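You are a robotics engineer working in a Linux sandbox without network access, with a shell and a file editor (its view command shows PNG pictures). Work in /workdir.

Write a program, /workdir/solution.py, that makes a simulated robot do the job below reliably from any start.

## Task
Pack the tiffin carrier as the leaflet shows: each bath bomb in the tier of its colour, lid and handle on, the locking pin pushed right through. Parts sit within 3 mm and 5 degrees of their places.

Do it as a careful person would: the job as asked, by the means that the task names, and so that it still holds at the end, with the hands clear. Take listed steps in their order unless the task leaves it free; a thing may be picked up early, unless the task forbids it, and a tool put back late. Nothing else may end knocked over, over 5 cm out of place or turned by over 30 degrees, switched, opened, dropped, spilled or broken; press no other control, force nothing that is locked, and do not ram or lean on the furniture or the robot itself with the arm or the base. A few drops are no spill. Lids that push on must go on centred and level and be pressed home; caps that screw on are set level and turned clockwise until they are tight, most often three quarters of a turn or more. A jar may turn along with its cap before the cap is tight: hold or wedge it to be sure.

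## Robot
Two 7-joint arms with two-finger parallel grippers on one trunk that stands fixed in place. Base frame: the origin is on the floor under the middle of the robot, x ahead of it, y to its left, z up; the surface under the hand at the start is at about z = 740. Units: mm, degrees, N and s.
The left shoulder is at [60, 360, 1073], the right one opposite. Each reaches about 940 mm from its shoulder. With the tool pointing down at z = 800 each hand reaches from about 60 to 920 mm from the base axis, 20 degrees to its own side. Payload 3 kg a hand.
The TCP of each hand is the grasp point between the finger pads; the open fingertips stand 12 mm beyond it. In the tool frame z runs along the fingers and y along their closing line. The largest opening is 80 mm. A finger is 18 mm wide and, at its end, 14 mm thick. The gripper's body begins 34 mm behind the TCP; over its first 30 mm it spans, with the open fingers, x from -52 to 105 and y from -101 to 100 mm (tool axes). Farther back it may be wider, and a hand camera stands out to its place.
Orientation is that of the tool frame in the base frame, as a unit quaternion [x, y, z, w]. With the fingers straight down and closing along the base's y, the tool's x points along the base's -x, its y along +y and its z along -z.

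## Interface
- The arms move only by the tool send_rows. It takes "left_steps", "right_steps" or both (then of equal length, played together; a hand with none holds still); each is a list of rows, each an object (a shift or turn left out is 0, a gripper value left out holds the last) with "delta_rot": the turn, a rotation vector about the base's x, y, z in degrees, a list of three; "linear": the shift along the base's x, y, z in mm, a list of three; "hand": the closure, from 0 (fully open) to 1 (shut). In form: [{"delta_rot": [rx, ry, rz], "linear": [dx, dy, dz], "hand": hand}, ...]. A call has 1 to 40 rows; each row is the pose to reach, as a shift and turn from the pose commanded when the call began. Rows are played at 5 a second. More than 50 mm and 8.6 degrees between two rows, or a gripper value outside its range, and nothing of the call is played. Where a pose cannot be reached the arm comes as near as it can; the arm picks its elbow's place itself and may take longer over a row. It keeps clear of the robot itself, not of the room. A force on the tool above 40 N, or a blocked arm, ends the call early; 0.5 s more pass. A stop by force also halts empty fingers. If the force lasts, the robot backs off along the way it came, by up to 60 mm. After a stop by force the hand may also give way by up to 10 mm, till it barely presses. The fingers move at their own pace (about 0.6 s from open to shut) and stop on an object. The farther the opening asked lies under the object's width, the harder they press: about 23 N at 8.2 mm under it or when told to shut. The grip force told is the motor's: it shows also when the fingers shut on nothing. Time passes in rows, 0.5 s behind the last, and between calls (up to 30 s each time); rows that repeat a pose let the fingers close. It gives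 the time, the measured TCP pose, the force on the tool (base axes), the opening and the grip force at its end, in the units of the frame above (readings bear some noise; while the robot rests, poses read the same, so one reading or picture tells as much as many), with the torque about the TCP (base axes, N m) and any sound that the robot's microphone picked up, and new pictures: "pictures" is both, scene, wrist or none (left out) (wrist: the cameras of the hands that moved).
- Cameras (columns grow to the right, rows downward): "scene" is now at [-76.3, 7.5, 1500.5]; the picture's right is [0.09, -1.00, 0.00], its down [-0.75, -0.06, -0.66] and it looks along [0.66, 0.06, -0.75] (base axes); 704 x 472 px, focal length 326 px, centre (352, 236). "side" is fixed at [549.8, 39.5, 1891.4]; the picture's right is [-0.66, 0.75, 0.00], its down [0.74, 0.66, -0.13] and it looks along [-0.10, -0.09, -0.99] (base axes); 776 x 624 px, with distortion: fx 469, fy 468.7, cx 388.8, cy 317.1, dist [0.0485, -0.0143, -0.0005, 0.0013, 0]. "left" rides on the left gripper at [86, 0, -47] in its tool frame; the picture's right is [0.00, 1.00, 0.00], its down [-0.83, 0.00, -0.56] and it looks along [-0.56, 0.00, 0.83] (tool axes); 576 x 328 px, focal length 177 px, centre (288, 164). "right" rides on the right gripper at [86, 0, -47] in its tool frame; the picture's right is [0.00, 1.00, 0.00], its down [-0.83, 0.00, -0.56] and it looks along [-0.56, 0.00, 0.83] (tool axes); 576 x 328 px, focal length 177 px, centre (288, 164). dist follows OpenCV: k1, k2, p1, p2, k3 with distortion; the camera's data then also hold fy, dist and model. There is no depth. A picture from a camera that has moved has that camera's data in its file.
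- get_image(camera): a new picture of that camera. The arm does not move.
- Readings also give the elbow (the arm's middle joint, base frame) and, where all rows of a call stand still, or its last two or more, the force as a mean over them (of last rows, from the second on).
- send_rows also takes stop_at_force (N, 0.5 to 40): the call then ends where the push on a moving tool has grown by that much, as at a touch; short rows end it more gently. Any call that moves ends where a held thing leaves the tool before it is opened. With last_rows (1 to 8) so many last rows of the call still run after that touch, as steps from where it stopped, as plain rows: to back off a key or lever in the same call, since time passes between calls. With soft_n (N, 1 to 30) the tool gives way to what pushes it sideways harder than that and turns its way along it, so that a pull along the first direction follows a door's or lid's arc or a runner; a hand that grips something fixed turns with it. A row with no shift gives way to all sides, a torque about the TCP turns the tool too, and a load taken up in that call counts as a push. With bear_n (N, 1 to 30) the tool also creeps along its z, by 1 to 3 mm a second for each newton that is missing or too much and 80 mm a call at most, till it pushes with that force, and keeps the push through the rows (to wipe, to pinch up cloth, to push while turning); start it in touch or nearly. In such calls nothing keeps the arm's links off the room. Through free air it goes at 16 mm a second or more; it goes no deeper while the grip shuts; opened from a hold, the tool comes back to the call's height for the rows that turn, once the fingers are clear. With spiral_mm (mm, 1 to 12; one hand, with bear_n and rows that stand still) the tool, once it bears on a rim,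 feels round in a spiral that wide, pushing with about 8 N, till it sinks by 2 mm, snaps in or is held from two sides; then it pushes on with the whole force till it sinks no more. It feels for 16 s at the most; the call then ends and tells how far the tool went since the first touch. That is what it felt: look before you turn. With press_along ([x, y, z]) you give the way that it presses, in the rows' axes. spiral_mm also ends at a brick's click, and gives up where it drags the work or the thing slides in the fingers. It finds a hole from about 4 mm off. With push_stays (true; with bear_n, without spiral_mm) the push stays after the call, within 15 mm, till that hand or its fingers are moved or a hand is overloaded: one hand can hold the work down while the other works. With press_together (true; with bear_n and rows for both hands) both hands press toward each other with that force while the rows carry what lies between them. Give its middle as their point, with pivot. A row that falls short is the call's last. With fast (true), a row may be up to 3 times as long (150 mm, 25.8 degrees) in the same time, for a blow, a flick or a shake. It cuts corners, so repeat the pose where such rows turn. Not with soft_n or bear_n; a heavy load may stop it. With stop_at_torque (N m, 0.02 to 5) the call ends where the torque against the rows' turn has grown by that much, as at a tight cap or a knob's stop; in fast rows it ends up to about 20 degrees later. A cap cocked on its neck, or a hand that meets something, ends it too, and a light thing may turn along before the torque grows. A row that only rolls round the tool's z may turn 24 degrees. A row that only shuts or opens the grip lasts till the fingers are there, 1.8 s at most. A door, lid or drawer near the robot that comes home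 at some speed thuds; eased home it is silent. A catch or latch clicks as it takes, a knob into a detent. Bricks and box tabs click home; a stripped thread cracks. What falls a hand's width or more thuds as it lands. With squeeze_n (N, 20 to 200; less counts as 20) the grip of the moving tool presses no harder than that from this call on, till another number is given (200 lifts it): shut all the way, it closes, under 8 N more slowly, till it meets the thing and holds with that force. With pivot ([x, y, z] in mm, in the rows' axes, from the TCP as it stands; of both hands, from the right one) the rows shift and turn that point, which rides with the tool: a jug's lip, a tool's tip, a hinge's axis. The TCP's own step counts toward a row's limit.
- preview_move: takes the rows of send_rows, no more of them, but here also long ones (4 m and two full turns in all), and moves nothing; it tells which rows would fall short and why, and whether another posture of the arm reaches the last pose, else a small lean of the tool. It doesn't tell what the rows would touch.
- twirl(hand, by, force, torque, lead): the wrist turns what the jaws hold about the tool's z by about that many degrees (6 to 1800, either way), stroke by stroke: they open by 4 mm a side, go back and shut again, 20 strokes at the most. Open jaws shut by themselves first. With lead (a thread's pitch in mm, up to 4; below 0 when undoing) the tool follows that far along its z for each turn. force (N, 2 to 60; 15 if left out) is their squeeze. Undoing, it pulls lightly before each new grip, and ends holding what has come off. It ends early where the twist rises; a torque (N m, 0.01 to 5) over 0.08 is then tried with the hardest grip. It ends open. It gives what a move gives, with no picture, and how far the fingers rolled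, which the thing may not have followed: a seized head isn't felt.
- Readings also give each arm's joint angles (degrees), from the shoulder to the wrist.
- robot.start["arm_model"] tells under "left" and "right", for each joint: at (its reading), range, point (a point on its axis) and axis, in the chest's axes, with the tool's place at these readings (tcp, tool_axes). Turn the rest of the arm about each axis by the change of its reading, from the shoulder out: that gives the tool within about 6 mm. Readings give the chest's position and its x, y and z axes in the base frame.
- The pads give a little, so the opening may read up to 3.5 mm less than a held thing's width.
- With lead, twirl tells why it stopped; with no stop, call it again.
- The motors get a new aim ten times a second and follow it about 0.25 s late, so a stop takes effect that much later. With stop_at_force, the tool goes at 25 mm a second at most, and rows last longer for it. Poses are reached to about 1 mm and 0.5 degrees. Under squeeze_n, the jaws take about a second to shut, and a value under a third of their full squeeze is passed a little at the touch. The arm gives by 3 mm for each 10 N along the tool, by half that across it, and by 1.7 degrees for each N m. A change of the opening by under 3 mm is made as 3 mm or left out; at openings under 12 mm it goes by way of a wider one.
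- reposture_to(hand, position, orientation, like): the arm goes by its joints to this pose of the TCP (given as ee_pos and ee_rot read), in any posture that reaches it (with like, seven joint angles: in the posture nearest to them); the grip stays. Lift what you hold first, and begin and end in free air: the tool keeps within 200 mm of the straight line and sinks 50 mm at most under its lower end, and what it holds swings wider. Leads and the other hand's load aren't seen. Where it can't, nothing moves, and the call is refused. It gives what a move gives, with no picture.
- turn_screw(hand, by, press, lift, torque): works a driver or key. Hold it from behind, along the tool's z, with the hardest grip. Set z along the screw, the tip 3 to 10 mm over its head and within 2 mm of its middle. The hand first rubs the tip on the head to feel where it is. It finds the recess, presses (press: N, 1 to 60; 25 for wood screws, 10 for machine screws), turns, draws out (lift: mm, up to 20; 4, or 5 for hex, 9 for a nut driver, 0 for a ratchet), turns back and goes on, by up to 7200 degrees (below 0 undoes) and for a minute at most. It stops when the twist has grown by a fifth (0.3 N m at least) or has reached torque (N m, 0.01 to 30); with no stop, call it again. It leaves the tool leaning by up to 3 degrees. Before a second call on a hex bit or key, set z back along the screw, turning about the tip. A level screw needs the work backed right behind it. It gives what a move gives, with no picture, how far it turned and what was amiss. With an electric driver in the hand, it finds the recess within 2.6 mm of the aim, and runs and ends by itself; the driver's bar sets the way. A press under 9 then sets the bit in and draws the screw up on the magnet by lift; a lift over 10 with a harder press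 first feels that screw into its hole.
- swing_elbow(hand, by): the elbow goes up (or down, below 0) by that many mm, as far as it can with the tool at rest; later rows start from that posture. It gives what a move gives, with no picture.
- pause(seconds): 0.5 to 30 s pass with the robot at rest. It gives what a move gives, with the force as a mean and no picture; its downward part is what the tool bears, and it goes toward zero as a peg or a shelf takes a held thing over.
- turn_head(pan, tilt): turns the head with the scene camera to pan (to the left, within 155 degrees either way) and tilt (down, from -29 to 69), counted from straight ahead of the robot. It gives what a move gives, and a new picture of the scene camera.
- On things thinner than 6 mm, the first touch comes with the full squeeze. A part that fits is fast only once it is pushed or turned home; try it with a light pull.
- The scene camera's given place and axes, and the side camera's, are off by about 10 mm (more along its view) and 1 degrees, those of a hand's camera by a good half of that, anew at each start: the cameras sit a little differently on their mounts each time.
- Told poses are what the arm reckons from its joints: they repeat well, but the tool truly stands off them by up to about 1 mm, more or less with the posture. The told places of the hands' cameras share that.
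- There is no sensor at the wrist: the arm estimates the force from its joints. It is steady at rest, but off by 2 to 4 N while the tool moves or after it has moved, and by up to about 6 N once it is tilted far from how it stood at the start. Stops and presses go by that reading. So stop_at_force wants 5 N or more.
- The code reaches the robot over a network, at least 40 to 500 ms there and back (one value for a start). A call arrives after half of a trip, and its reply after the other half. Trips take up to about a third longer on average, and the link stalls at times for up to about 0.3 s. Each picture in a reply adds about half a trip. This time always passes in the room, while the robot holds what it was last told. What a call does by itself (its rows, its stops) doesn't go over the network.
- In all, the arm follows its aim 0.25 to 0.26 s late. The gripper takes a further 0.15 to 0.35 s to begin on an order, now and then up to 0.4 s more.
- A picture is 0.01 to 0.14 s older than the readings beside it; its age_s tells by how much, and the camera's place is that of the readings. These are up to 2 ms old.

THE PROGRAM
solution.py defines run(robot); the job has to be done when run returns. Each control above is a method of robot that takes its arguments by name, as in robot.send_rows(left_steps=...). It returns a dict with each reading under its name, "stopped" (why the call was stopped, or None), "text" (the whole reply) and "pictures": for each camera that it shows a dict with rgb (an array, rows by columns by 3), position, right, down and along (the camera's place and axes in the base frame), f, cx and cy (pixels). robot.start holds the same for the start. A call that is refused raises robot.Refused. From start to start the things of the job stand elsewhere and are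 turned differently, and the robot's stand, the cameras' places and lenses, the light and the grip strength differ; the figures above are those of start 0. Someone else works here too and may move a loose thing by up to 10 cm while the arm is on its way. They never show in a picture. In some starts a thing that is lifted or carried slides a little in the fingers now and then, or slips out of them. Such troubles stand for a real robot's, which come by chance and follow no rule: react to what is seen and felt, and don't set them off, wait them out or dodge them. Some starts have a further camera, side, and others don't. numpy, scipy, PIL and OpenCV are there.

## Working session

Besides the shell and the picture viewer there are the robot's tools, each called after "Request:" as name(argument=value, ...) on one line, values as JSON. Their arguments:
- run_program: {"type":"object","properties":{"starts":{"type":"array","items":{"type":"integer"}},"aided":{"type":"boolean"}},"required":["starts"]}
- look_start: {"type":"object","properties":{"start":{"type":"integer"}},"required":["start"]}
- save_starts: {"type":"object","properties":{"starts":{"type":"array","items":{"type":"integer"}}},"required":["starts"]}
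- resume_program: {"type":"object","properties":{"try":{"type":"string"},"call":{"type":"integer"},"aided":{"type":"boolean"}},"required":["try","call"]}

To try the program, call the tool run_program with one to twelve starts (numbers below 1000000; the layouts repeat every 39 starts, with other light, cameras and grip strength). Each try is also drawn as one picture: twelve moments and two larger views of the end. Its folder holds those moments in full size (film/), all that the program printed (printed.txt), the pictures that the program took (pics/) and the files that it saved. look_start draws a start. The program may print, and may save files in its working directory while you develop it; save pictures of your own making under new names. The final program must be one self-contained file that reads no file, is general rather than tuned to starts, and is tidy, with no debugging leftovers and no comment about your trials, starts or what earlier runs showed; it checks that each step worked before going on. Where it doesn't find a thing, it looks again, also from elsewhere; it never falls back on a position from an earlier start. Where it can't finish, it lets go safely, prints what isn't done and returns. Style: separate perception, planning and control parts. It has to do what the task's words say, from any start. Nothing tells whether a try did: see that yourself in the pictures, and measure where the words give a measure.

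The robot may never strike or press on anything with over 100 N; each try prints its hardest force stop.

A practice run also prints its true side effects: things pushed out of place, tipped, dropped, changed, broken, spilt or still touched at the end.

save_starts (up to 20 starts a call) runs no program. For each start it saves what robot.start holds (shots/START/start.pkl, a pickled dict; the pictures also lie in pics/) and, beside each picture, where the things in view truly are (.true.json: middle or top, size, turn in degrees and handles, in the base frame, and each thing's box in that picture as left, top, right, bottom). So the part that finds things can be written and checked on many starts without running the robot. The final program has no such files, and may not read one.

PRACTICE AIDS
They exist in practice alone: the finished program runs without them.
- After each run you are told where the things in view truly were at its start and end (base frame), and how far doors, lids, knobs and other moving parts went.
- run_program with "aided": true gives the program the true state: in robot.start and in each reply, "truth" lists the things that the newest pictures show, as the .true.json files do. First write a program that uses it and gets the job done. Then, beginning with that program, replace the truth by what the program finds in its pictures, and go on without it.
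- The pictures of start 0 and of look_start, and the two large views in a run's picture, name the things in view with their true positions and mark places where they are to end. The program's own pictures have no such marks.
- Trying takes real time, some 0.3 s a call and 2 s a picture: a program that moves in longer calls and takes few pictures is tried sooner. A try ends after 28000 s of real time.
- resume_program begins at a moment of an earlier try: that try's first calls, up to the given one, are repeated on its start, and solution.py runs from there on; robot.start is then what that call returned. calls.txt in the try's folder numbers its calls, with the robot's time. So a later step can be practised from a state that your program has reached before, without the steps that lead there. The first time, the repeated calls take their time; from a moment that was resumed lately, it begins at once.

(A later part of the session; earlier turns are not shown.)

View /workdir/dev/m0.png

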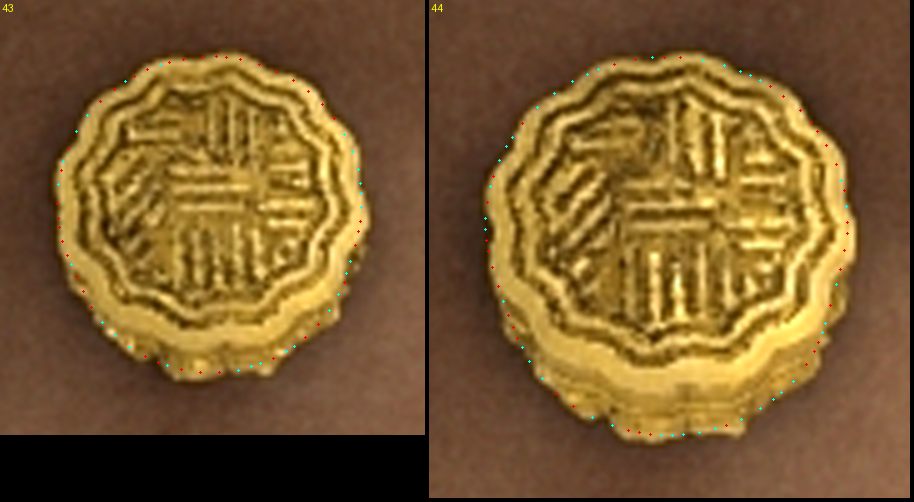

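```bash
cd /workdir && wc -l src/*.py && cat src/g_job.py
```

```text
   182 src/a_geometry.py
   197 src/b_models.py
   192 src/c_perception.py
   383 src/c_scene.py
    77 src/d_kinematics.py
   390 src/e_planning.py
    98 src/f_control.py
   391 src/g_job.py
  1910 total


# ======================================================================================
# The job
# ======================================================================================

GUARD = 8.0  # the force at which a move near other things ends
MOVED = 12.0  # a thing that is this far from where it was expected calls for a new plan
TIGHT = 4.0  # the same for a part in or on another
CAUGHT = 4.5  # a guided part that stays this far behind the hand has caught on something
CLOSE = 230.0  # from farther off a picture doesn't tell whether a part sits right
DELIVERIES = 4  # after so many with one grasp, a part is laid down and taken anew
ATTEMPTS = 20  # for each step
STRETCH = 14  # after so many rows of a route the grip and the posture are checked
SAG = 12.0  # an elbow that has sunk this far is swung up again
TWISTED = 70.0  # an arm that has drifted this far from its planned posture is parked and set anew


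class Packer:
    """Works through the steps, and decides each move from what was last seen and felt."""

    def __init__(self, robot):
        self.rig, self.scene = Rig(robot), Scene()
        self.planner, self.steps = Planner(self.rig, self.scene), leaflet_steps(self.scene)
        self.grasp = None  # by which the part in hand was taken
        self.failed_grasps = []
        self.deliveries = 0  # begun with that grasp
        self.attempts = Counter()
        self.astray = {}  # things that aren't where they were, each with the point around which to seek it
        self.ways = {}  # for each part, the way on which it was last bound for the frame

    # ---- Moving about

    def go(self, hand, tool):
        """Takes the hand to a pose. Gives False if there is no free way."""
        rig, legs = self.rig, self.planner.route(hand, tool)
        if not legs:
            return False
        for stretch in (poses[first:first + STRETCH] for poses in legs for first in range(0, len(poses), STRETCH)):
            arrived, stopped = rig.follow(hand, stretch), rig.reading["stopped"]
            self.check_hold()
            if (sag := self.planner.twist(hand)[1]) > SAG:
                rig.raise_elbow(hand, sag)
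            if not arrived:
                self.planner.kinematics[hand].doubtful.append(tool)
                raise Trouble(f"the {hand} arm didn't get there: {stopped or 'it fell short'}")
        rig.trim(hand, tool)
        return True

    def parked(self, hand):
        return self.rig.miss(hand, parking(hand))[0] < 10

    def park(self, hand):
        """Takes the hand up and aside, where its arm has room to untwist."""
        if (self.parked(hand) or self.go(hand, parking(hand))) and self.planner.twist(hand)[0] > TWISTED / 2:
            self.rig.reposture(hand, self.planner.posture(hand, parking(hand)))

    def visit(self, hand, tool):
        """Like go, with the other arm out of the way, and if need be by way of the hand's parking place."""
        self.park(other(hand))
        if self.planner.twist(hand)[0] < TWISTED * (1.5 if self.scene.held() else 1) and self.go(hand, tool):
            return True
        self.park(hand)
        return self.go(hand, tool)

    def placed(self, thing):
        return thing.placed(self.rig.tools)

    def step_of(self, part):
        return next(step for step in self.steps if step.part is part)

    # ---- Looking

    def pictures(self, lookouts):
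        """Yields a picture from each lookout that can be reached."""
        for hand, tool in lookouts:
            if self.visit(hand, tool):
                yield self.rig.view(hand)

    def survey(self):
        """Looks over the table with both hands, finds all things and learns how the cameras sit."""
        scene = self.scene
        for hand in HANDS:
            self.park(hand)
        views = list(self.pictures(self.planner.lookouts()))
        plain = [part for part in (*scene.tiers, *scene.bombs, scene.lid) if scene.find(views, part, least=0.15)]
        scene.fit(views, plain, (6, 4, 2.5, 2), calibrate=True)
        for part in scene.parts:
            if not scene.find(views, part):
                self.astray[part] = self.placed(part)[:3, 3] if part.known else None
        scene.find(views, scene.rest)
        scene.find_leaflet(views)
        for hand in reversed(HANDS):
            views += self.pictures(self.planner.close_ups(hand))
        scene.fit(views, [part for part in scene.parts if part not in self.astray], (4, 2.5, 1.5), calibrate=True)

    def seek(self, part):
        """Looks for a part from one place after another, till the pictures agree on it."""
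        around, views = self.astray[part], []
        for view in self.pictures(self.planner.lookouts(part, around)):
            views.append(view)
            if self.scene.find_again(views, part, around if len(views) < 5 else None, self.ways.get(part)):
                del self.astray[part]
                if part.parent is self.scene.frame:
                    self.inspect_filling(part, view.hand)
                return
        self.attempts[self.due().part] += ATTEMPTS // 4
        raise Trouble(f"the {part} is nowhere to be seen")

    def lose(self, thing, why="isn't where it was"):
        """Notes that a thing has to be sought on the table."""
        last = self.placed(thing)
        self.astray[thing] = np.r_[last[:2, 3], TABLE]
        if thing.parent is not None:
            thing.parent, thing.pose = None, pose(self.astray[thing]) @ spin(Z, bearing(last[:, 0])) @ thing.stances[0]
        raise Trouble(f"the {thing} {why}")

    def check_hold(self):
        load = self.scene.held()
        if load and not self.rig.holds(load.parent, self.grasp.width):
            self.lose(load, "has left the fingers")

    def measure(self, views, thing):
        """Measures a thing. If it isn't where it was, it is sought close by; farther off, one picture isn't trusted."""
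        scene, lowest = self.scene, thing.lineage[-2]
        if thing in scene.bombs and thing.parent is None:
            scene.try_other_face(views, thing)
        share, length = scene.track(views, thing)
        if share >= SEEN or (length < LEAST_OUTLINE and thing.parent is not None):
            return
        if thing.parent in HANDS:
            if not scene.find_in_hand(views, thing) and share < FAINT:
                raise Trouble(f"the {thing} can't be made out in the hand")
            return
        spot = self.placed(lowest)[:3, 3]
        found = scene.find(views[-1:], lowest, spot, least=max(SEEN, share + 0.1))
        if norm(self.placed(lowest)[:3, 3] - spot) > MOVED or (not found and share < FAINT):
            self.lose(lowest)

    def check_neighbours(self, view):
        """Finds or notes the parts on the table that the picture doesn't show where they were."""
        for part in self.scene.parts:
            if part.known and part.parent is None and part not in self.astray:
                share, length = self.scene.support([view], part, 3)
                if length > 40 and share < SEEN / 2:
                    self.astray[part] = self.placed(part)[:3, 3]

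    def check_bomb(self, view, thing):
        """If the thing is a filled tier on the table, makes sure that the bath bomb is still inside."""
        for bomb in self.scene.bombs:
            if bomb.parent is thing and thing.parent is None and not self.scene.find_in_tier(view, bomb, thing):
                self.lose(bomb, "isn't in its tier")

    # ---- Taking

    def approach(self, step, part, hand, grasp):
        """Brings the open fingers around a part, and corrects their way by sight."""
        rig, expected, views = self.rig, self.placed(part), []
        standoff = backed_off(expected @ grasp.tool)
        rig.grip(hand, grasp.opening)
        if not self.visit(hand, standoff):
            self.failed_grasps.append(grasp)
            raise Trouble(f"there is no free way to the {part}")
        for distance in (30, LAST_STRETCH if grasp.spread else 0):
            views.append(rig.view(hand))
            self.measure(views, part.parent or part)
            if len(views) == 1:
                self.check_neighbours(views[0])
                self.check_bomb(views[0], part.parent or part)
            if offset(part, self.placed(part), expected) > (TIGHT if part.parent else MOVED) or self.due() is not step:
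                raise Trouble(f"the {part} has moved")
            if not rig.slide(hand, backed_off(self.placed(part) @ grasp.tool, distance), GUARD):
                self.failed_grasps.append(grasp)
                rig.slide(hand, standoff)
                raise Trouble(f"the hand met something on its way to the {part}")
        if grasp.spread:
            rig.grip(hand, grasp.spread)
            rig.slide(hand, rig.aims[hand] @ shift(z=LAST_STRETCH), GUARD)

    def pick(self, step):
        rig, choice = self.rig, self.planner.taking(step, self.failed_grasps)
        if choice is None:
            self.lose(step.part.lineage[-2], "can't be taken as it seems to lie")
        part, hand, grasp = choice
        self.approach(step, part, hand, grasp)
        rig.grip(hand, 0)
        if not rig.holds(hand, grasp.width):
            self.failed_grasps.append(grasp)
            rig.grip(hand, grasp.opening)
            rig.slide(hand, backed_off(rig.aims[hand]))
            raise Trouble(f"the fingers missed the {part}")
        on_target = part.parent is self.scene.frame
        shortfall = (inv(rig.tools[hand]) @ self.placed(part) @ grasp.tool)[2, 3]
        self.grasp, self.deliveries, part.parent = grasp, 0, hand
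        part.pose = part.gripped = shift(z=shortfall) @ inv(grasp.tool)
        if on_target:
            self.withdraw(self.step_of(part))
        else:
            rig.slide(hand, shift(z=LIFT) @ rig.aims[hand])
        self.check_hold()
        self.measure([rig.view(hand)], part)

    # ---- Placing

    def watch(self, step, way):
        """Posts the free hand where its camera makes out the held part, if there is such a place."""
        mate = other(step.part.parent)
        for post in itertools.islice(self.planner.watch_posts(step, way), 3):
            if self.go(mate, post):
                view = self.rig.view(mate)
                self.check_hold()
                share, length = self.scene.support([view], step.part, 5)
                if share > SEEN and length > LEAST_OUTLINE:
                    return

    def compare(self, step, stroke=None):
        """Measures the held part and its target in the hand's picture, and in the other hand's if that is watching.

        After a guided stroke the target can't be far: the part may at most have dragged it along."""
        self.check_hold()
        part, hand = step.part, step.part.parent
        views = [self.rig.view(camera) for camera in (other(hand), hand) if not self.parked(camera)]
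        if step.target and stroke is None:
            self.measure(views, step.target)
        elif step.target:
            self.scene.track(views, step.target, stroke * (1, 1, 0))
        if step.target not in self.scene.tiers:  # a bath bomb has no outline against its own tier
            self.measure(views, part)
        if step.target and len(views) > 1:
            self.scene.fit(views, [step.target, part], (2.5, 1.5))
            if self.scene.support(views[:1], part)[0] >= SEEN:
                part.gripped = part.pose

    def align(self, step, stop):
        """Brings the part, which is still free, to a stop of its way."""
        part, hand, rig = step.part, step.part.parent, self.rig
        for leeway in (1, 1, 1.2, 1.5, 2, 2):
            self.compare(step)
            goal = self.planner.goal(step, stop)
            miss = offset(part, self.placed(part), goal)
            if miss < step.tolerance * leeway:
                return
            rig.aims[hand] = rig.tools[hand]
            if miss > MOVED or not rig.slide(hand, goal @ inv(part.pose), GUARD):
                break
        raise Trouble(f"the {part} isn't over its place")

    def insert(self, step, way):
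        """Takes the held part along its way to its seat."""
        part, hand, rig, goal = step.part, step.part.parent, self.rig, partial(self.planner.goal, step)
        self.align(step, way[0])
        for stop in way[1:step.free]:
            rig.slide(hand, goal(stop) @ inv(part.pose), GUARD)
            self.align(step, stop)
        start, tool = goal(way[step.free - 1])[:3, 3], rig.aims[hand]
        strokes = [goal(stop)[:3, 3] - start for stop in way[step.free:]]
        forward = unit(strokes[-1])
        strokes[-1] += step.press * forward
        for stop, stroke, before in zip(way[step.free:], strokes, [0] + strokes):
            rig.slide(hand, pose(stroke) @ tool, GUARD)
            self.compare(step, stroke - before)
            if (goal(stop) - self.placed(part))[:3, 3] @ forward > CAUGHT:
                raise Trouble(f"the {part} is caught")

    def withdraw(self, step):
        """Draws the held part straight back out of its target."""
        hand = step.part.parent
        self.rig.slide(hand, pose(self.planner.way_out(step)) @ self.rig.aims[hand], 2 * GUARD)

    def let_go(self, step, seat):
        part, hand, rig = step.part, step.part.parent, self.rig
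        rig.release(hand, self.grasp.release)
        tool = rig.aims[hand]
        if step.target in self.scene.tiers:  # there is so little room that the bomb or the tier may come along
            rig.slide(hand, backed_off(tool, 12))
            if rig.grip(hand, 40) > 44:
                rig.grip(hand, 0)
                part.pose = part.gripped = inv(self.grasp.tool) @ shift(z=-step.drop)
                raise Trouble(f"the {part} stayed in the fingers")
        part.parent, part.pose = step.target, seat
        rig.slide(hand, backed_off(tool))

    def close_looks(self, hand, thing):
        """Yields pictures of a thing from close by: from where the hand is if that will do, then from other sides."""
        placed = self.placed(thing)
        if norm((self.rig.tools[hand] @ CAMERA - placed)[:3, 3]) < CLOSE:
            yield self.rig.view(hand)
        yield from self.pictures(self.planner.side_views(hand, placed))

    def inspect_stack(self, step, way, hand):
        """Looks whether a part that was let go sits on its seat in the frame, and else where it is."""
        part, scene, views, share = step.part, self.scene, [], 0
        for view in self.close_looks(hand, part):
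            views.append(view)
            part.pose = way[-1]
            (self.measure if len(views) > 1 else scene.track)(views, scene.frame)
            share = scene.find_on_way(views, part, way, FAINT)
            if share and seated(step):
                part.pose = way[-1]
                return
        if share < SEEN:
            self.lose(part)

    def inspect_filling(self, part, hand):
        """For a filled tier or its bath bomb: looks whether that lies in the tier's middle, and else where it is."""
        scene, views, seen = self.scene, [], False
        for bomb in [bomb for bomb in scene.bombs if part in bomb.lineage and bomb.parent in scene.tiers]:
            for view in self.close_looks(hand, bomb):
                views.append(view)
                (self.measure if len(views) > 1 else scene.track)(views, bomb.lineage[-2])
                seen = scene.find_in_tier(view, bomb, bomb.parent) or seen
                if seen and seated(self.step_of(bomb)):
                    return
            if not seen:
                self.lose(bomb, "isn't in its tier")

    def deliver(self, step):
        """Takes the held part to its seat, or else to a lay-by on the table; with no step, to any lay-by."""
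        part, choice = self.scene.held(), self.planner.putting(step, self.grasp)
        aim, way = choice or self.planner.putting(None, self.grasp) or (None, None)
        hand = part.parent
        if aim and aim.target is self.scene.frame:
            self.ways[part] = way
        if not (way and self.visit(hand, self.planner.goal(aim, way[0]) @ inv(part.pose))):
            raise Trouble(f"there is no way to put the {part} down")
        if aim.marks and (part is self.scene.pin or self.deliveries > 1):
            self.watch(aim, way)
        try:
            self.insert(aim, way)
        except Trouble:
            if self.scene.held():
                self.withdraw(aim)
            else:
                self.rig.slide(hand, backed_off(self.rig.aims[hand]))
            raise
        self.let_go(aim, shift(z=-aim.drop) @ (aim.ways[0] if part is self.scene.pin and not aim.target else way)[-1])
        if aim.target is None:
            self.measure([self.rig.view(hand)], part)
        elif aim.target is self.scene.frame:
            self.inspect_stack(aim, way, hand)
        self.inspect_filling(part, hand)

    # ---- The whole

    def settled(self, step):
        """Whether to leave a step be. A bath bomb that won't come to its tier's middle is left inside as it is."""
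        part, target = step[:2]
        return seated(step) or (part in self.scene.bombs and part.parent is target and self.attempts[part] > ATTEMPTS / 2)

    def due(self):
        return next((step for step in self.steps if not self.settled(step)), None)

    def advance(self, step):
        load = self.scene.held()
        sought = [thing for thing in self.astray if not load or thing is step.target]
        if sought:
            self.seek(sought[0])
        elif load:
            self.deliveries += 1
            self.deliver(step if load in (step.part, step.target) and self.deliveries <= DELIVERIES else None)
        else:
            self.pick(step)

    def work(self):
        self.survey()
        while (step := self.due()) and self.attempts[step.part] < ATTEMPTS:
            try:
                self.advance(step)
            except Trouble as trouble:
                print(f"Trying anew: {trouble}.")
            self.attempts[step.part] += 1

    def finish(self):
        """Sets down what is still held, and takes both hands clear."""
        for _ in range(3):
            with suppress(Trouble):
                if self.scene.held():
                    self.deliver(None)
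                for hand in HANDS:
                    self.park(hand)


def run(robot):
    packer = Packer(robot)
    try:
        packer.work()
    except Exception as error:  # whatever the cause, nothing is to be left hanging in a hand
        print(f"Giving up: {error}.")
    packer.finish()
    for step in itertools.filterfalse(seated, packer.steps):
        print(f"Not done: the {step.part} isn't in its place.")
```

```bash
cd /workdir && cat src/a_geometry.py src/b_models.py
```

```text
"""Packs a tiffin carrier with two arms and their hand cameras.

Sections: geometry, models of the parts, perception, planning, control, and the job itself.
Units are mm, degrees and N. A pose is a 4 x 4 matrix.
"""
import itertools
from collections import Counter, namedtuple
from contextlib import suppress
from functools import cached_property, lru_cache, partial

import cv2
import numpy as np
from numpy.linalg import inv, norm
from scipy.ndimage import median_filter
from scipy.spatial import ConvexHull, KDTree
from scipy.spatial.transform import Rotation

# ======================================================================================
# Geometry
# ======================================================================================

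X, Y, Z = np.eye(3)


def unit(v):
    v = np.asarray(v, float)
    return v / np.maximum(norm(v, axis=-1, keepdims=True), 1e-12)


def pose(position=(0, 0, 0), rotation=np.eye(3)):
    result = np.eye(4)
    result[:3, :3], result[:3, 3] = rotation, position
    return result


def shift(x=0.0, y=0.0, z=0.0):
    return pose((x, y, z))


def spin(axis, degrees=1.0):
    return pose(rotation=Rotation.from_rotvec(np.asarray(axis, float) * degrees, degrees=True).as_matrix())


def carry(frame, points):
    return np.asarray(points, float) @ frame[:3, :3].T + frame[:3, 3]


def difference(target, source):
    """The shift and the rotation vector that lead from one pose to another, as six numbers."""
    turn = Rotation.from_matrix(target[:3, :3] @ source[:3, :3].T).as_rotvec(degrees=True)
    return np.r_[target[:3, 3] - source[:3, 3], turn]


def moved(source, step):
    return pose(source[:3, 3] + step[:3], spin(step[3:])[:3, :3] @ source[:3, :3])


def bearing(direction):
    return np.degrees(np.arctan2(direction[1], direction[0]))


def angle_between(a, b):
    return np.degrees(np.arccos(np.clip(unit(a) @ unit(b), -1, 1)))


def wrap(degrees, period=360.0):
    return (degrees + period / 2) % period - period / 2


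def leg(start, end, step=35.0, winding=0, via=()):
    """Poses along the straight way, or by way of some points. With winding it turns the long way round the vertical."""
    *_, z, w = Rotation.from_matrix(end[:3, :3] @ start[:3, :3].T).as_quat()
    yaw = wrap(np.degrees(2 * np.arctan2(z, w)))
    yaw -= 360 * winding * np.sign(yaw)
    lean, corners = difference(spin(Z, -yaw) @ end, start)[3:], np.array([start[:3, 3], *via, end[:3, 3]])
    marks = np.cumsum(np.r_[0, norm(np.diff(corners, axis=0), axis=1)])
    count = int(max(marks[-1] / step, (abs(yaw) + norm(lean)) / 8)) + 1
    t = np.arange(1, count + 1) / count
    turns = Rotation.from_rotvec(np.outer(t, Z * yaw), degrees=True) * Rotation.from_rotvec(np.outer(t, lean), degrees=True)
    positions = np.column_stack([np.interp(t * marks[-1], marks, axis) for axis in corners.T])
    return [pose(position, turn @ start[:3, :3]) for position, turn in zip(positions, turns.as_matrix())]


def box(xs, ys, zs):
    return np.array(list(itertools.product(xs, ys, zs)), float)


def rod(start, end, radius, end_radius=None):
    """The corners of a cylinder or a cone's frustum."""
    start, end = np.array(start, float), np.array(end, float)
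    along = unit(end - start)
    across = unit(np.cross(along, Y if abs(along[1]) < 0.9 else X))
    sides = 48 if radius > 15 else 20
    angles = np.arange(sides)[:, None] * 2 * np.pi / sides
    ring = (np.cos(angles) * across + np.sin(angles) * np.cross(along, across)) * (1 + 3.3 / sides ** 2)
    return np.vstack([start + ring * radius, end + ring * (radius if end_radius is None else end_radius)])


class Solid:
    """A convex body of one material, from which a convex hollow may be taken away."""

    def __init__(self, material, corners, hollow=None):
        self.material = material
        self.hull = ConvexHull(corners)
        self.corners = self.hull.points
        self.planes = np.unique(self.hull.equations.round(5), axis=0)
        self.hollow = None if hollow is None else Solid(material, hollow)
        self.centre = (self.corners.min(0) + self.corners.max(0)) / 2
        self.radius = norm(self.corners - self.centre, axis=1).max()

    def at(self, frame):
        return Solid(self.material, carry(frame, self.corners), self.hollow and carry(frame, self.hollow.corners))

    @cached_property
    def edges(self):
        """The edges in short pieces: each piece's two ends and the normals of its two faces."""
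        hull, found = self.hull, []
        for face, neighbours in enumerate(hull.neighbors):
            for k, other in enumerate(neighbours):
                first, second = hull.equations[face, :3], hull.equations[other, :3]
                if other > face and first @ second < 0.9999:
                    start, end = self.corners[np.delete(hull.simplices[face], k)]
                    stops = np.linspace(start, end, int(norm(end - start) / 15) + 2)
                    found += [[a, b, first, second] for a, b in zip(stops, stops[1:])]
        return np.array(found).transpose(1, 0, 2)

    @cached_property
    def skin(self):
        """Points spread over the convex surface, and the normals there."""
        spacing = 3.0 if self.radius < 120 else 8.0
        points, normals = [], []
        for triangle, plane in zip(self.corners[self.hull.simplices], self.hull.equations):
            n = int(norm(triangle - np.roll(triangle, 1, 0), axis=1).max() / spacing) + 1
            i, j = np.triu_indices(n + 1)
            points.append(np.column_stack([i, j - i, n - j]) @ triangle / n)
            normals.append(np.tile(plane[:3], (len(i), 1)))
        points, normals = np.vstack(points), np.vstack(normals)
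        _, first = np.unique(np.round(points / spacing), axis=0, return_index=True)
        return points[first], normals[first]

    @cached_property
    def surface(self):
        """Points spread over the real surface, the hollow's included."""
        points = np.vstack([self.skin[0], self.corners] + ([self.hollow.skin[0]] if self.hollow else []))
        return points[self.distance(points) < 0.05]

    def distance(self, points):
        """Signed distance to the surface; off the corners it is somewhat too small."""
        outer = (points @ self.planes[:, :3].T + self.planes[:, 3]).max(-1)
        return outer if self.hollow is None else np.maximum(outer, -self.hollow.distance(points))

    def span(self, eye, rays):
        slope = rays @ self.planes[:, :3].T
        reach = -(self.planes[:, :3] @ eye + self.planes[:, 3]) / np.where(slope == 0, 1e-12, slope)
        return np.where(slope < 0, reach, -np.inf).max(1), np.where(slope < 0, np.inf, reach).min(1)

    def first_hit(self, eye, rays):
        """How far each unit ray from the eye runs before it meets the solid."""
        result = np.full(len(rays), np.inf)
        to_centre = self.centre - eye
        near = np.flatnonzero(to_centre @ to_centre - (rays @ to_centre) ** 2 < self.radius ** 2)
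        if len(near):
            enter, leave = self.span(eye, rays[near])
            if self.hollow:
                hollow_enter, hollow_leave = self.hollow.span(eye, rays[near])
                enter = np.where((hollow_enter <= enter) & (enter < hollow_leave), hollow_leave, enter)
            result[near] = np.where((enter < leave) & (enter > 0), enter, np.inf)
        return result

    def outline(self, eye, focal):
        """Points on the contour as the eye sees it, about three pixels apart, with tangents and outward normals."""
        start, end, first, second = self.edges
        sight = eye - start
        seen = ((sight * first).sum(1) > 0) != ((sight * second).sum(1) > 0)
        start, along, outward, sight = start[seen], (end - start)[seen], unit(first + second)[seen], sight[seen]
        pixels = norm(np.cross(along, unit(sight)), axis=1) * focal / norm(sight + along / -2, axis=1)
        counts = np.diff(np.round(np.cumsum(np.r_[0, np.minimum(pixels / 3, 60)]))).astype(int)
        edge = np.repeat(np.arange(len(counts)), counts)
        fraction = (np.arange(len(edge)) - (np.cumsum(counts) - counts)[edge] + 0.5) / counts[edge]
        return start[edge] + along[edge] * fraction[:, None], unit(along[edge]), outward[edge]



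# ======================================================================================
# Models of the parts and of the hands
# ======================================================================================

TABLE, NEAR_EDGE = 740.0, 250.0  # its height, and the x from which on there surely is table
COLOURS = ("green", "yellow", "pink", "blue")  # the leaflet's order, from the bottom up
HANDS = ("left", "right")
DOWN = spin(Y, 180)  # the tool, pointing straight down
FINGER_REACH = 12.0  # of the fingertips beyond the TCP
CAMERA = shift(86, 0, -47) @ spin(Y, -34)  # on the tool; it looks along its z

# Heights above each part's own underside.
TIER_FLOOR, TIER_RIM, TIER_FOOT, LUG_BOTTOM = 7.0, 38.0, 4.0, 22.5
FRAME_RIM, HANDLE_SEAT, UPRIGHT_HOLE, UPRIGHT_TOP = 9.8, 164.5, 176.2, 187.7
GRIP_AXIS, BOMB_TOP, REST_BOARD = 67.3, 22.0, 8.0
# The handle's half length, and the pin, whose origin is where its head meets its shaft.
SOCKET_FACE, SHAFT = 53.0, 119.3

ROUND, TWOFOLD = [spin(Z, yaw) for yaw in range(0, 360, 20)], [spin(Z, 0), spin(Z, 180)]

Grasp = namedtuple("Grasp", "tool width opening release cost spread", defaults=(0,))
Grasp.__doc__ = """The tool's pose on a part, the part's width there, the opening before, the widening after, a handicap,
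and, inside a tier, the opening to which the fingers spread for the last stretch of their way."""
LAST_STRETCH = 10.0
BOMB_GRIP = 13.0  # how far down a bath bomb the fingers reach


class Thing:
    """A rigid thing. Its pose is told in its parent: the base frame (None), a hand (its name) or another thing."""

    def __init__(self, name, solids, stances=(np.eye(4),), perches=(), twins=(np.eye(4),), grasps=()):
        self.name, self.solids, self.grasps = name, solids, grasps
        self.stances, self.perches = stances, perches  # its poses over a point of the table: on it, and on the rest
        self.twins = twins  # turns that leave it looking the same
        self.pose = self.parent = None
        self.gripped = np.eye(4)  # its pose in the hand when it was taken, or after it last slid

    def __repr__(self):
        return self.name

    @property
    def lineage(self):
        """The thing itself, what it rests on or hangs in, and so on outward."""
        return [self] + (self.parent.lineage if isinstance(self.parent, Thing) else [self.parent])

    @property
    def known(self):
        return all(thing.pose is not None for thing in self.lineage[:-1])

    @property
    def holder(self):
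        return self.lineage[-1]

    @property
    def standing(self):
        """Whether it stands level on the table, or on the floor of a tier."""
        return self.pose[2, 2] > 0.9999 and abs(self.pose[2, 3] - (TIER_FLOOR if self.parent else TABLE)) < 0.1

    def parent_pose(self, tools):
        if isinstance(self.parent, Thing):
            return self.parent.placed(tools)
        return np.eye(4) if self.parent is None else tools[self.parent]

    def placed(self, tools):
        """Its pose in the base frame, with the hands at the given poses."""
        return self.parent_pose(tools) @ self.pose

    @cached_property
    def corners(self):
        return np.vstack([solid.corners for solid in self.solids])

    @cached_property
    def middle(self):
        return (self.corners.min(0) + self.corners.max(0)) / 2

    @cached_property
    def cloud(self):
        return np.vstack([solid.surface for solid in self.solids])


def mirrored(material, corners, axes="x"):
    """The solid and its mirror images across the named axes."""
    signs = [(1, -1) if axis in axes else (1,) for axis in "xyz"]
    return [Solid(material, corners * sign) for sign in itertools.product(*signs)]


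def disc(bottom, top, radius, top_radius=None):
    return rod(Z * bottom, Z * top, radius, top_radius)


def from_above(point, yaw=0, tilt=0):
    """The tool at a point, turned about the vertical, and tilted about its closing line toward its camera."""
    return pose(point) @ spin(Z, yaw) @ spin(Y, -tilt) @ DOWN


def make_bomb(colour):
    grasps = [Grasp(from_above(Z * (BOMB_TOP - BOMB_GRIP), yaw, tilt) @ shift(z=-FINGER_REACH), 47.5, 62, 3.1, abs(tilt))
              for yaw in range(0, 360, 20) for tilt in (0, -20, 20, -50, 50)]
    return Thing(f"{colour} bath bomb", [Solid(colour, disc(0, 20.5, 24.6, 23.3))], twins=ROUND, grasps=grasps)


def grasps_in_tier(bomb):
    """Inside a tier the fingers have room only across its middle, square to the way that the bath bomb lies off it."""
    middle = Z * (TIER_FLOOR + BOMB_TOP + 2.5 - LAST_STRETCH + FINGER_REACH)
    return [Grasp(inv(bomb.pose) @ from_above(middle, bearing(bomb.pose[:, 3]) + yaw), 47.5, 44, 3.1, 0, 51.4) for yaw in (0, 180)]


def make_tier(colour):
    cup = Solid(colour, disc(TIER_FOOT, TIER_RIM, 44), hollow=disc(TIER_FLOOR, 60, 40.8))
    lug = np.vstack([box((42.6, 54), (7.8, 11.1), (LUG_BOTTOM + 4, 34)), box((42.6, 54), (10.7, 11.1), (LUG_BOTTOM,))])
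    # The wall is pinched between the lugs, with the fingertips just above the bath bomb.
    # A tier that lies on its side is taken slantwise.
    wall = (0, 42.2, TIER_FLOOR + BOMB_TOP + 2.3 + FINGER_REACH)
    grasps = [Grasp(spin(Z, side + aside) @ from_above(wall, yaw, tilt), 3.5 + abs(tilt) / 50, 16, 9, abs(aside) + abs(2 * tilt))
              for side, yaw in itertools.product((0, 180), repeat=2) for aside in (0, -25, 25, -50, 50) for tilt in (0, -45, 45)]
    solids = [cup, Solid(colour, disc(0, TIER_FOOT, 39.5)), *mirrored("brass", lug, "xy")]
    return Thing(f"{colour} tier", solids, twins=TWOFOLD, grasps=grasps)


def make_frame():
    base = Solid("brass", disc(0, FRAME_RIM, 44), hollow=disc(4, 20, 40.8))
    upright = np.vstack([box((45.8, 49.2), (-6.6, 6.6), (0, 182)), box((46, 49), (-3.8, 3.8), (UPRIGHT_TOP,))])
    return Thing("frame", [base, *mirrored("brass", upright)], twins=TWOFOLD)


def make_lid():
    dome = Solid("white", np.vstack([disc(TIER_FOOT, 6.7, 44), disc(6.7, 14, 30, 12)]))
    solids = [dome, Solid("white", disc(0, TIER_FOOT, 39.5)), Solid("brass", disc(14, 28, 10))]
    grasps = [Grasp(from_above(Z * (27.5 + abs(tilt) / 10), yaw, tilt), 19, 36, 10, abs(tilt) / 4)
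              for yaw in range(0, 360, 20) for tilt in (0, -20, 20)]
    return Thing("lid", solids, twins=ROUND, grasps=grasps)


def make_handle():
    solids = [Solid("grip", rod((-27.5, 0, GRIP_AXIS), (27.5, 0, GRIP_AXIS), 7.7))]
    solids += mirrored("brass", box((42, SOCKET_FACE), (-10.4, 10.4), (0, 27.1)))
    bend = [(32 + 15.5 * np.cos(a), 0, GRIP_AXIS - 15.5 * (1 - np.sin(a))) for a in np.radians([0, 30, 60, 90])]
    bow = [(47.5, 0, 27.1), *bend, (26.5, 0, GRIP_AXIS)]
    for start, end in zip(bow, bow[1:]):
        solids += mirrored("brass", rod(start, end, 2.8))
    grasps = [Grasp(from_above(Z * (GRIP_AXIS - 3), yaw, tilt), 14.5, 36, 12, abs(tilt) / 20)
              for yaw in (0, 180) for tilt in (0, -15, 15, -30, 30)]
    # A handle that lies on its side is taken slantwise by a socket, so that the same grip can set it upright.
    grasps += [Grasp(from_above((end * 47.5, side * 7, 19), 90 * facing, -side * facing * tilt), 10.5, 24, 8, 4)
               for end, side, facing in itertools.product((1, -1), repeat=3) for tilt in (30, 40, 50, 60, 70, 90)]
    stances = [np.eye(4), shift(z=10.4) @ spin(X, 92.5)]
    return Thing("handle", solids, stances, [shift(z=REST_BOARD)], TWOFOLD, grasps)


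def make_pin():
    solids = [Solid("red", rod(X * -19.5, X * 0, 6.9)), Solid("steel", rod(X * 0, X * (SHAFT - 5), 2.3)),
              Solid("steel", rod(X * (SHAFT - 5), X * SHAFT, 2.3, 0.8))]
    # The hand leans back, clear of the handle, with its fingers behind the head's face.
    grasps = []
    for lift, tilt, extra in itertools.product((0, 3, 9.8), (40, 45, 50, 55, 60), (0, 3)):
        back = extra + 1 + FINGER_REACH * np.sin(np.radians(tilt)) + 9 * np.cos(np.radians(tilt))
        if back < 21:
            handicap = lift / 4 + abs(40 - tilt) / 10 + extra
            grasps.append(Grasp(from_above((-back, 0, lift), 180, -tilt), 13.5, 26, 10, handicap))
    # Where its head is boxed in, it is first shifted by its shaft.
    grasps += [Grasp(from_above((x, 0, 7.3 + x * 0.04), yaw), 4.3, 16, 9, 3 + x / 25) for x in (20, 45, 70) for yaw in (0, 180)]
    rolls = [spin(X, roll) for roll in (0, -15, 15, -30, 30, -45, 45)]
    return Thing("locking pin", solids, [shift(z=6.6) @ spin(Y, 2.2)], [shift(z=22.1)], rolls, grasps)


def make_rest():
    blocks = [box((x - 4, x + 4), (-33, -13), (REST_BOARD, 24)) for x in (-30, 45)]
    board = box((-65, 65), (-37.5, 37.5), (0, REST_BOARD))
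    return Thing("handle rest", [Solid("wood", corners) for corners in (board, *blocks)])


def make_leaflet():
    sheet = np.vstack([box((-210, 210), (0, 4), (0,)), box((-210, 210), (152, 156), (266,))])
    return Thing("leaflet", [Solid("paper", sheet)])


@lru_cache(None)
def fingers(opening):
    tip = box((-9, 9), (0, 13.2), (-7, FINGER_REACH))
    root = np.vstack([box((-9, 9), (0, 14), (-7,)), box((-10.5, 10.5), (0, 26.5), (-36, -20))])
    return [solid for corners in (tip, root) for solid in mirrored("hand", corners + Y * opening / 2, "y")]


PALM = [Solid("hand", corners) for corners in (
    np.vstack([box((-18, 18), (-103, 103), (-34,)), box((-31, 31), (-103, 103), (-100, -92))]),  # body
    box((-52, -20), (-16, 16), (-85, -45)),  # connector
    np.vstack([box((74, 93), (-14, 14), (-48,)), box((74, 108), (-14, 14), (-83, -66))]),  # camera
    np.vstack([box((25,), (-10, 10), (-108, -85)), box((85,), (-10, 10), (-85, -62))]),  # its stalk
    np.vstack([disc(-160, -100, 45), box((-30, 30), (-97, 60), (-150, -112))]),  # flange
    disc(-295, -160, 46))]  # wrist


def hand_solids(opening):
    return fingers(round(opening)) + PALM
```

```bash
cd /workdir && cat src/c_perception.py
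```

```text
# ======================================================================================
# Perception
# ======================================================================================

# Each material's hues, as (log red/green, log green/blue) less the table's own.
PALETTE = {
    "table": [(0.0, 0.0)],
    "green": [(-0.91, 0.13), (-0.68, 0.0)],
    "blue": [(-0.72, -0.66), (-0.55, -0.53)],
    "pink": [(0.5, -0.55), (0.25, -0.46)],
    "brass": [(-0.1, 0.46), (0.15, 0.5), (-0.05, 0.8)],
    "red": [(0.75, -0.45), (1.0, -0.4)],
    "grip": [(0.2, -0.12), (0.35, -0.1)],
    "white": [(-0.26, -0.23)],
    "wood": [(-0.03, 0.17)],
}
LOOKS_LIKE = {"yellow": "brass", "steel": "white", "paper": "white"}
CONFUSED_WITH = {"pink": ("red",), "brass": ("wood",)}


def sample(image, pixels, border=0.0):
    """The image's values at pixel positions of any shape, interpolated."""
    flat = pixels.reshape(-1, 2).astype(np.float32)
    width = 1024
    grid = np.zeros(((len(flat) // width + 1) * width, 2), np.float32)
    grid[:len(flat)] = flat
    values = cv2.remap(image, grid.reshape(-1, width, 2), None, cv2.INTER_LINEAR, borderValue=(border,) * 3)
    return values.reshape((-1,) + image.shape[2:])[:len(flat)].reshape(pixels.shape[:-1] + image.shape[2:])


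class Eye:
    """What is known of one hand's camera: how it really sits on its mount, and how it shows the table's colour."""

    def __init__(self):
        self.correction = np.eye(4)
        self.table_hues = []


class View:
    """One picture of a hand's camera, with the state of both hands at that moment."""

    def __init__(self, picture, eye, hand, tools, openings):
        axes = np.column_stack([picture["right"], picture["down"], picture["along"]])
        self.told = pose(picture["position"], Rotation.from_matrix(axes).as_matrix())
        self.focal, self.middle = picture["f"], np.array([picture["cx"], picture["cy"]]) - 0.5
        self.rgb = np.asarray(picture["rgb"], np.float32)
        self.eye, self.hand, self.tools, self.openings = eye, hand, tools, openings
        self.arm_error, self.maps = np.zeros(6), {}
        logs = np.log(cv2.GaussianBlur(self.rgb, (0, 0), 0.7) + 4)
        self.hue = logs[..., :2] - logs[..., 1:]
        if len(eye.table_hues) < 6:
            brown = self.hue[(np.abs(self.hue - (0.36, 0.32)) < 0.22).all(-1)]
            if len(brown) > 0.15 * self.hue[..., 0].size:
                eye.table_hues.append(np.median(brown, 0))

    @property
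    def camera(self):
        return self.told @ self.eye.correction

    def nudge(self, step):
        """Corrects the told pose of the hand that took the picture."""
        motion = moved(self.told, step) @ inv(self.told)
        self.told, self.tools[self.hand] = motion @ self.told, motion @ self.tools[self.hand]
        self.arm_error = self.arm_error + step

    def place(self, thing):
        return thing.placed(self.tools)

    def project(self, points):
        return self.pixels(carry(inv(self.camera), points))

    def pixels(self, local):
        pixels = local[..., :2] / np.maximum(local[..., 2:], 1.0) * self.focal + self.middle
        return np.where(local[..., 2:] > 10, pixels, -1e3)

    def rays(self, pixels):
        flat = np.column_stack([(pixels - self.middle) / self.focal, np.ones(len(pixels))])
        return unit(flat @ self.camera[:3, :3].T)

    @cached_property
    def open_sight(self):
        """1 where the picture isn't covered by the camera's own hand."""
        mask = np.ones(self.rgb.shape[:2], np.float32)
        for solid in fingers(round(self.openings[self.hand])):
            outline = cv2.convexHull(self.project(carry(self.tools[self.hand], solid.corners)).astype(np.int32))
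            cv2.fillConvexPoly(mask, outline, 0.0)
        mask[-16:] = 0
        return cv2.erode(mask, np.ones((5, 5)), borderValue=0)

    @cached_property
    def palette_gaps(self):
        hue = self.hue - np.median(self.eye.table_hues or [(0.3, 0.32)], 0).astype(np.float32)
        red, blue = cv2.split(hue)
        return {name: np.minimum.reduce([cv2.magnitude(red - a, blue - b) for a, b in hues])
                for name, hues in PALETTE.items()}

    def material(self, name):
        """How much each pixel looks like the material, from 0 to 1."""
        name = LOOKS_LIKE.get(name, name)
        if name not in self.maps:
            ignored = {name, *CONFUSED_WITH.get(name, ())}
            rival = np.minimum.reduce([gap for other, gap in self.palette_gaps.items() if other not in ignored])
            self.maps[name] = np.clip(0.5 + (rival - self.palette_gaps[name]) / 0.2, 0, 1) * self.open_sight
            if name == "white":  # black has the same hue
                self.maps[name] *= np.clip((self.rgb.mean(-1) - 25) / 85, 0, 1)
        return self.maps[name]

    def trace(self, pixels, things):
        """The range and the material of what the models put at each pixel."""
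        rays, eye = self.rays(pixels), self.camera[:3, 3]
        ranges, materials = np.full(len(rays), np.inf), np.full(len(rays), "", "U8")
        bodies = [(thing.solids, self.place(thing)) for thing in things]
        bodies += [(hand_solids(self.openings[hand]), tool) for hand, tool in self.tools.items() if hand != self.hand]
        for solids, frame in bodies:
            local_eye, local_rays = carry(inv(frame), eye), rays @ frame[:3, :3]
            for solid in solids:
                hits = solid.first_hit(local_eye, local_rays)
                materials[hits < ranges] = LOOKS_LIKE.get(solid.material, solid.material)
                ranges = np.minimum(ranges, hits)
        return ranges, materials


class Contour:
    """The stretches of a thing's outline that one view should show against some other material."""

    def __init__(self, view, thing, things):
        self.view, self.thing = view, thing
        frame, camera = view.place(thing), view.camera
        pieces = [solid.outline(carry(inv(frame), camera[:3, 3]), view.focal) for solid in thing.solids]
        local, tangents, outward = (np.vstack(part) for part in zip(*pieces))
        materials = np.repeat([LOOKS_LIKE.get(s.material, s.material) for s in thing.solids], [len(p[0]) for p in pieces])
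        points = carry(frame, local)
        pixels = view.project(points)
        along = unit(view.project(carry(frame, local + 0.1 * tangents)) - pixels)
        normals = along[:, ::-1] * (1, -1)
        normals *= np.sign(((view.project(carry(frame, local + 0.1 * outward)) - pixels) * normals).sum(1))[:, None]
        keep = np.flatnonzero(sample(view.open_sight, pixels) > 0.99) if len(pixels) else []
        if len(keep):
            own_range = norm(points[keep] - camera[:3, 3], axis=1)
            probes = np.vstack([pixels[keep] + reach * normals[keep] for reach in (-0.4, 1.0, 2.5)])
            ranges, seen = (v.reshape(3, -1) for v in view.trace(probes, things))
            in_front = ranges < own_range - 4
            visible = (seen[0] == materials[keep]) & ~(in_front[0] & in_front[1])
            keep = keep[visible & (seen[1:] != materials[keep]).all(0) & ~in_front[1:].any(0)]
        self.local, self.normals, self.materials = local[keep], normals[keep], materials[keep]

    def __len__(self):
        return len(self.local)

    def contrast(self, pixels, reach):
        """How much more the inner side of each outline point looks like its material than the outer side."""
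        result = np.zeros(pixels.shape[:-1], np.float32)
        for name in np.unique(self.materials):
            mine, image = self.materials == name, self.view.material(name)
            at, step = pixels[..., mine, :], self.normals[mine] * reach
            result[..., mine] = sample(image, at - step) - sample(image, at + step)
        return result

    def measure(self, reach):
        """Looks across the outline for the picture's edge. Gives its offset in pixels, and a weight."""
        pixels = self.view.project(carry(self.view.place(self.thing), self.local))
        steps = np.arange(-reach - 1.5, reach + 1.6, 0.5)
        line = pixels[:, None] + steps[:, None] * self.normals[:, None]
        sideways = self.normals[:, None, ::-1] * (1, -1)
        colours = sum(sample(self.view.rgb, line + k * sideways) for k in (-1, 0, 1)) / 3
        slopes = (colours[:, 4:] + colours[:, 3:-1] - colours[:, 1:-3] - colours[:, :-4]) / 2
        slopes /= colours.mean(1, keepdims=True) + 12
        shade = slopes.mean(-1)
        strength = np.sqrt(((slopes - shade[..., None]) ** 2).sum(-1) + (0.5 * shade) ** 2)
        likeness = self.contrast(line[:, 2:-2].transpose(1, 0, 2), 1.5).T
        left, peak, right = strength[:, :-2], strength[:, 1:-1], strength[:, 2:]
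        weights = (peak >= left) * (peak > right) * np.clip(peak / 0.08, 0, 1) * np.clip(likeness[:, 1:-1] * 2, 0, 1)
        best = (weights * np.sqrt(peak) / (1 + (steps[3:-3] / reach) ** 2)).argmax(1)
        left, peak, right, weights = (v[np.arange(len(best)), best] for v in (left, peak, right, weights))
        fine = np.clip(0.25 * (right - left) / np.maximum(2 * peak - left - right, 1e-6), -0.25, 0.25)
        return steps[3:-3][best] + fine, weights

    def gradients(self):
        """The outline points in the base frame, and the pixels that each moves outward per mm along the base's axes."""
        camera = self.view.camera
        points = carry(self.view.place(self.thing), self.local)
        local = carry(inv(camera), points)
        depth_part = -(self.normals * local[:, :2]).sum(1) / local[:, 2]
        return points, (np.column_stack([self.normals, depth_part]) * self.view.focal / local[:, 2:]) @ camera[:3, :3].T


def levers(points, gradients, frame, origin):
    """Pixels per mm and per degree of a motion about the origin, in the axes of the frame."""
    turning = np.radians(np.cross(points - origin, gradients))
    return np.hstack([gradients @ frame[:3, :3], turning @ frame[:3, :3]])
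```

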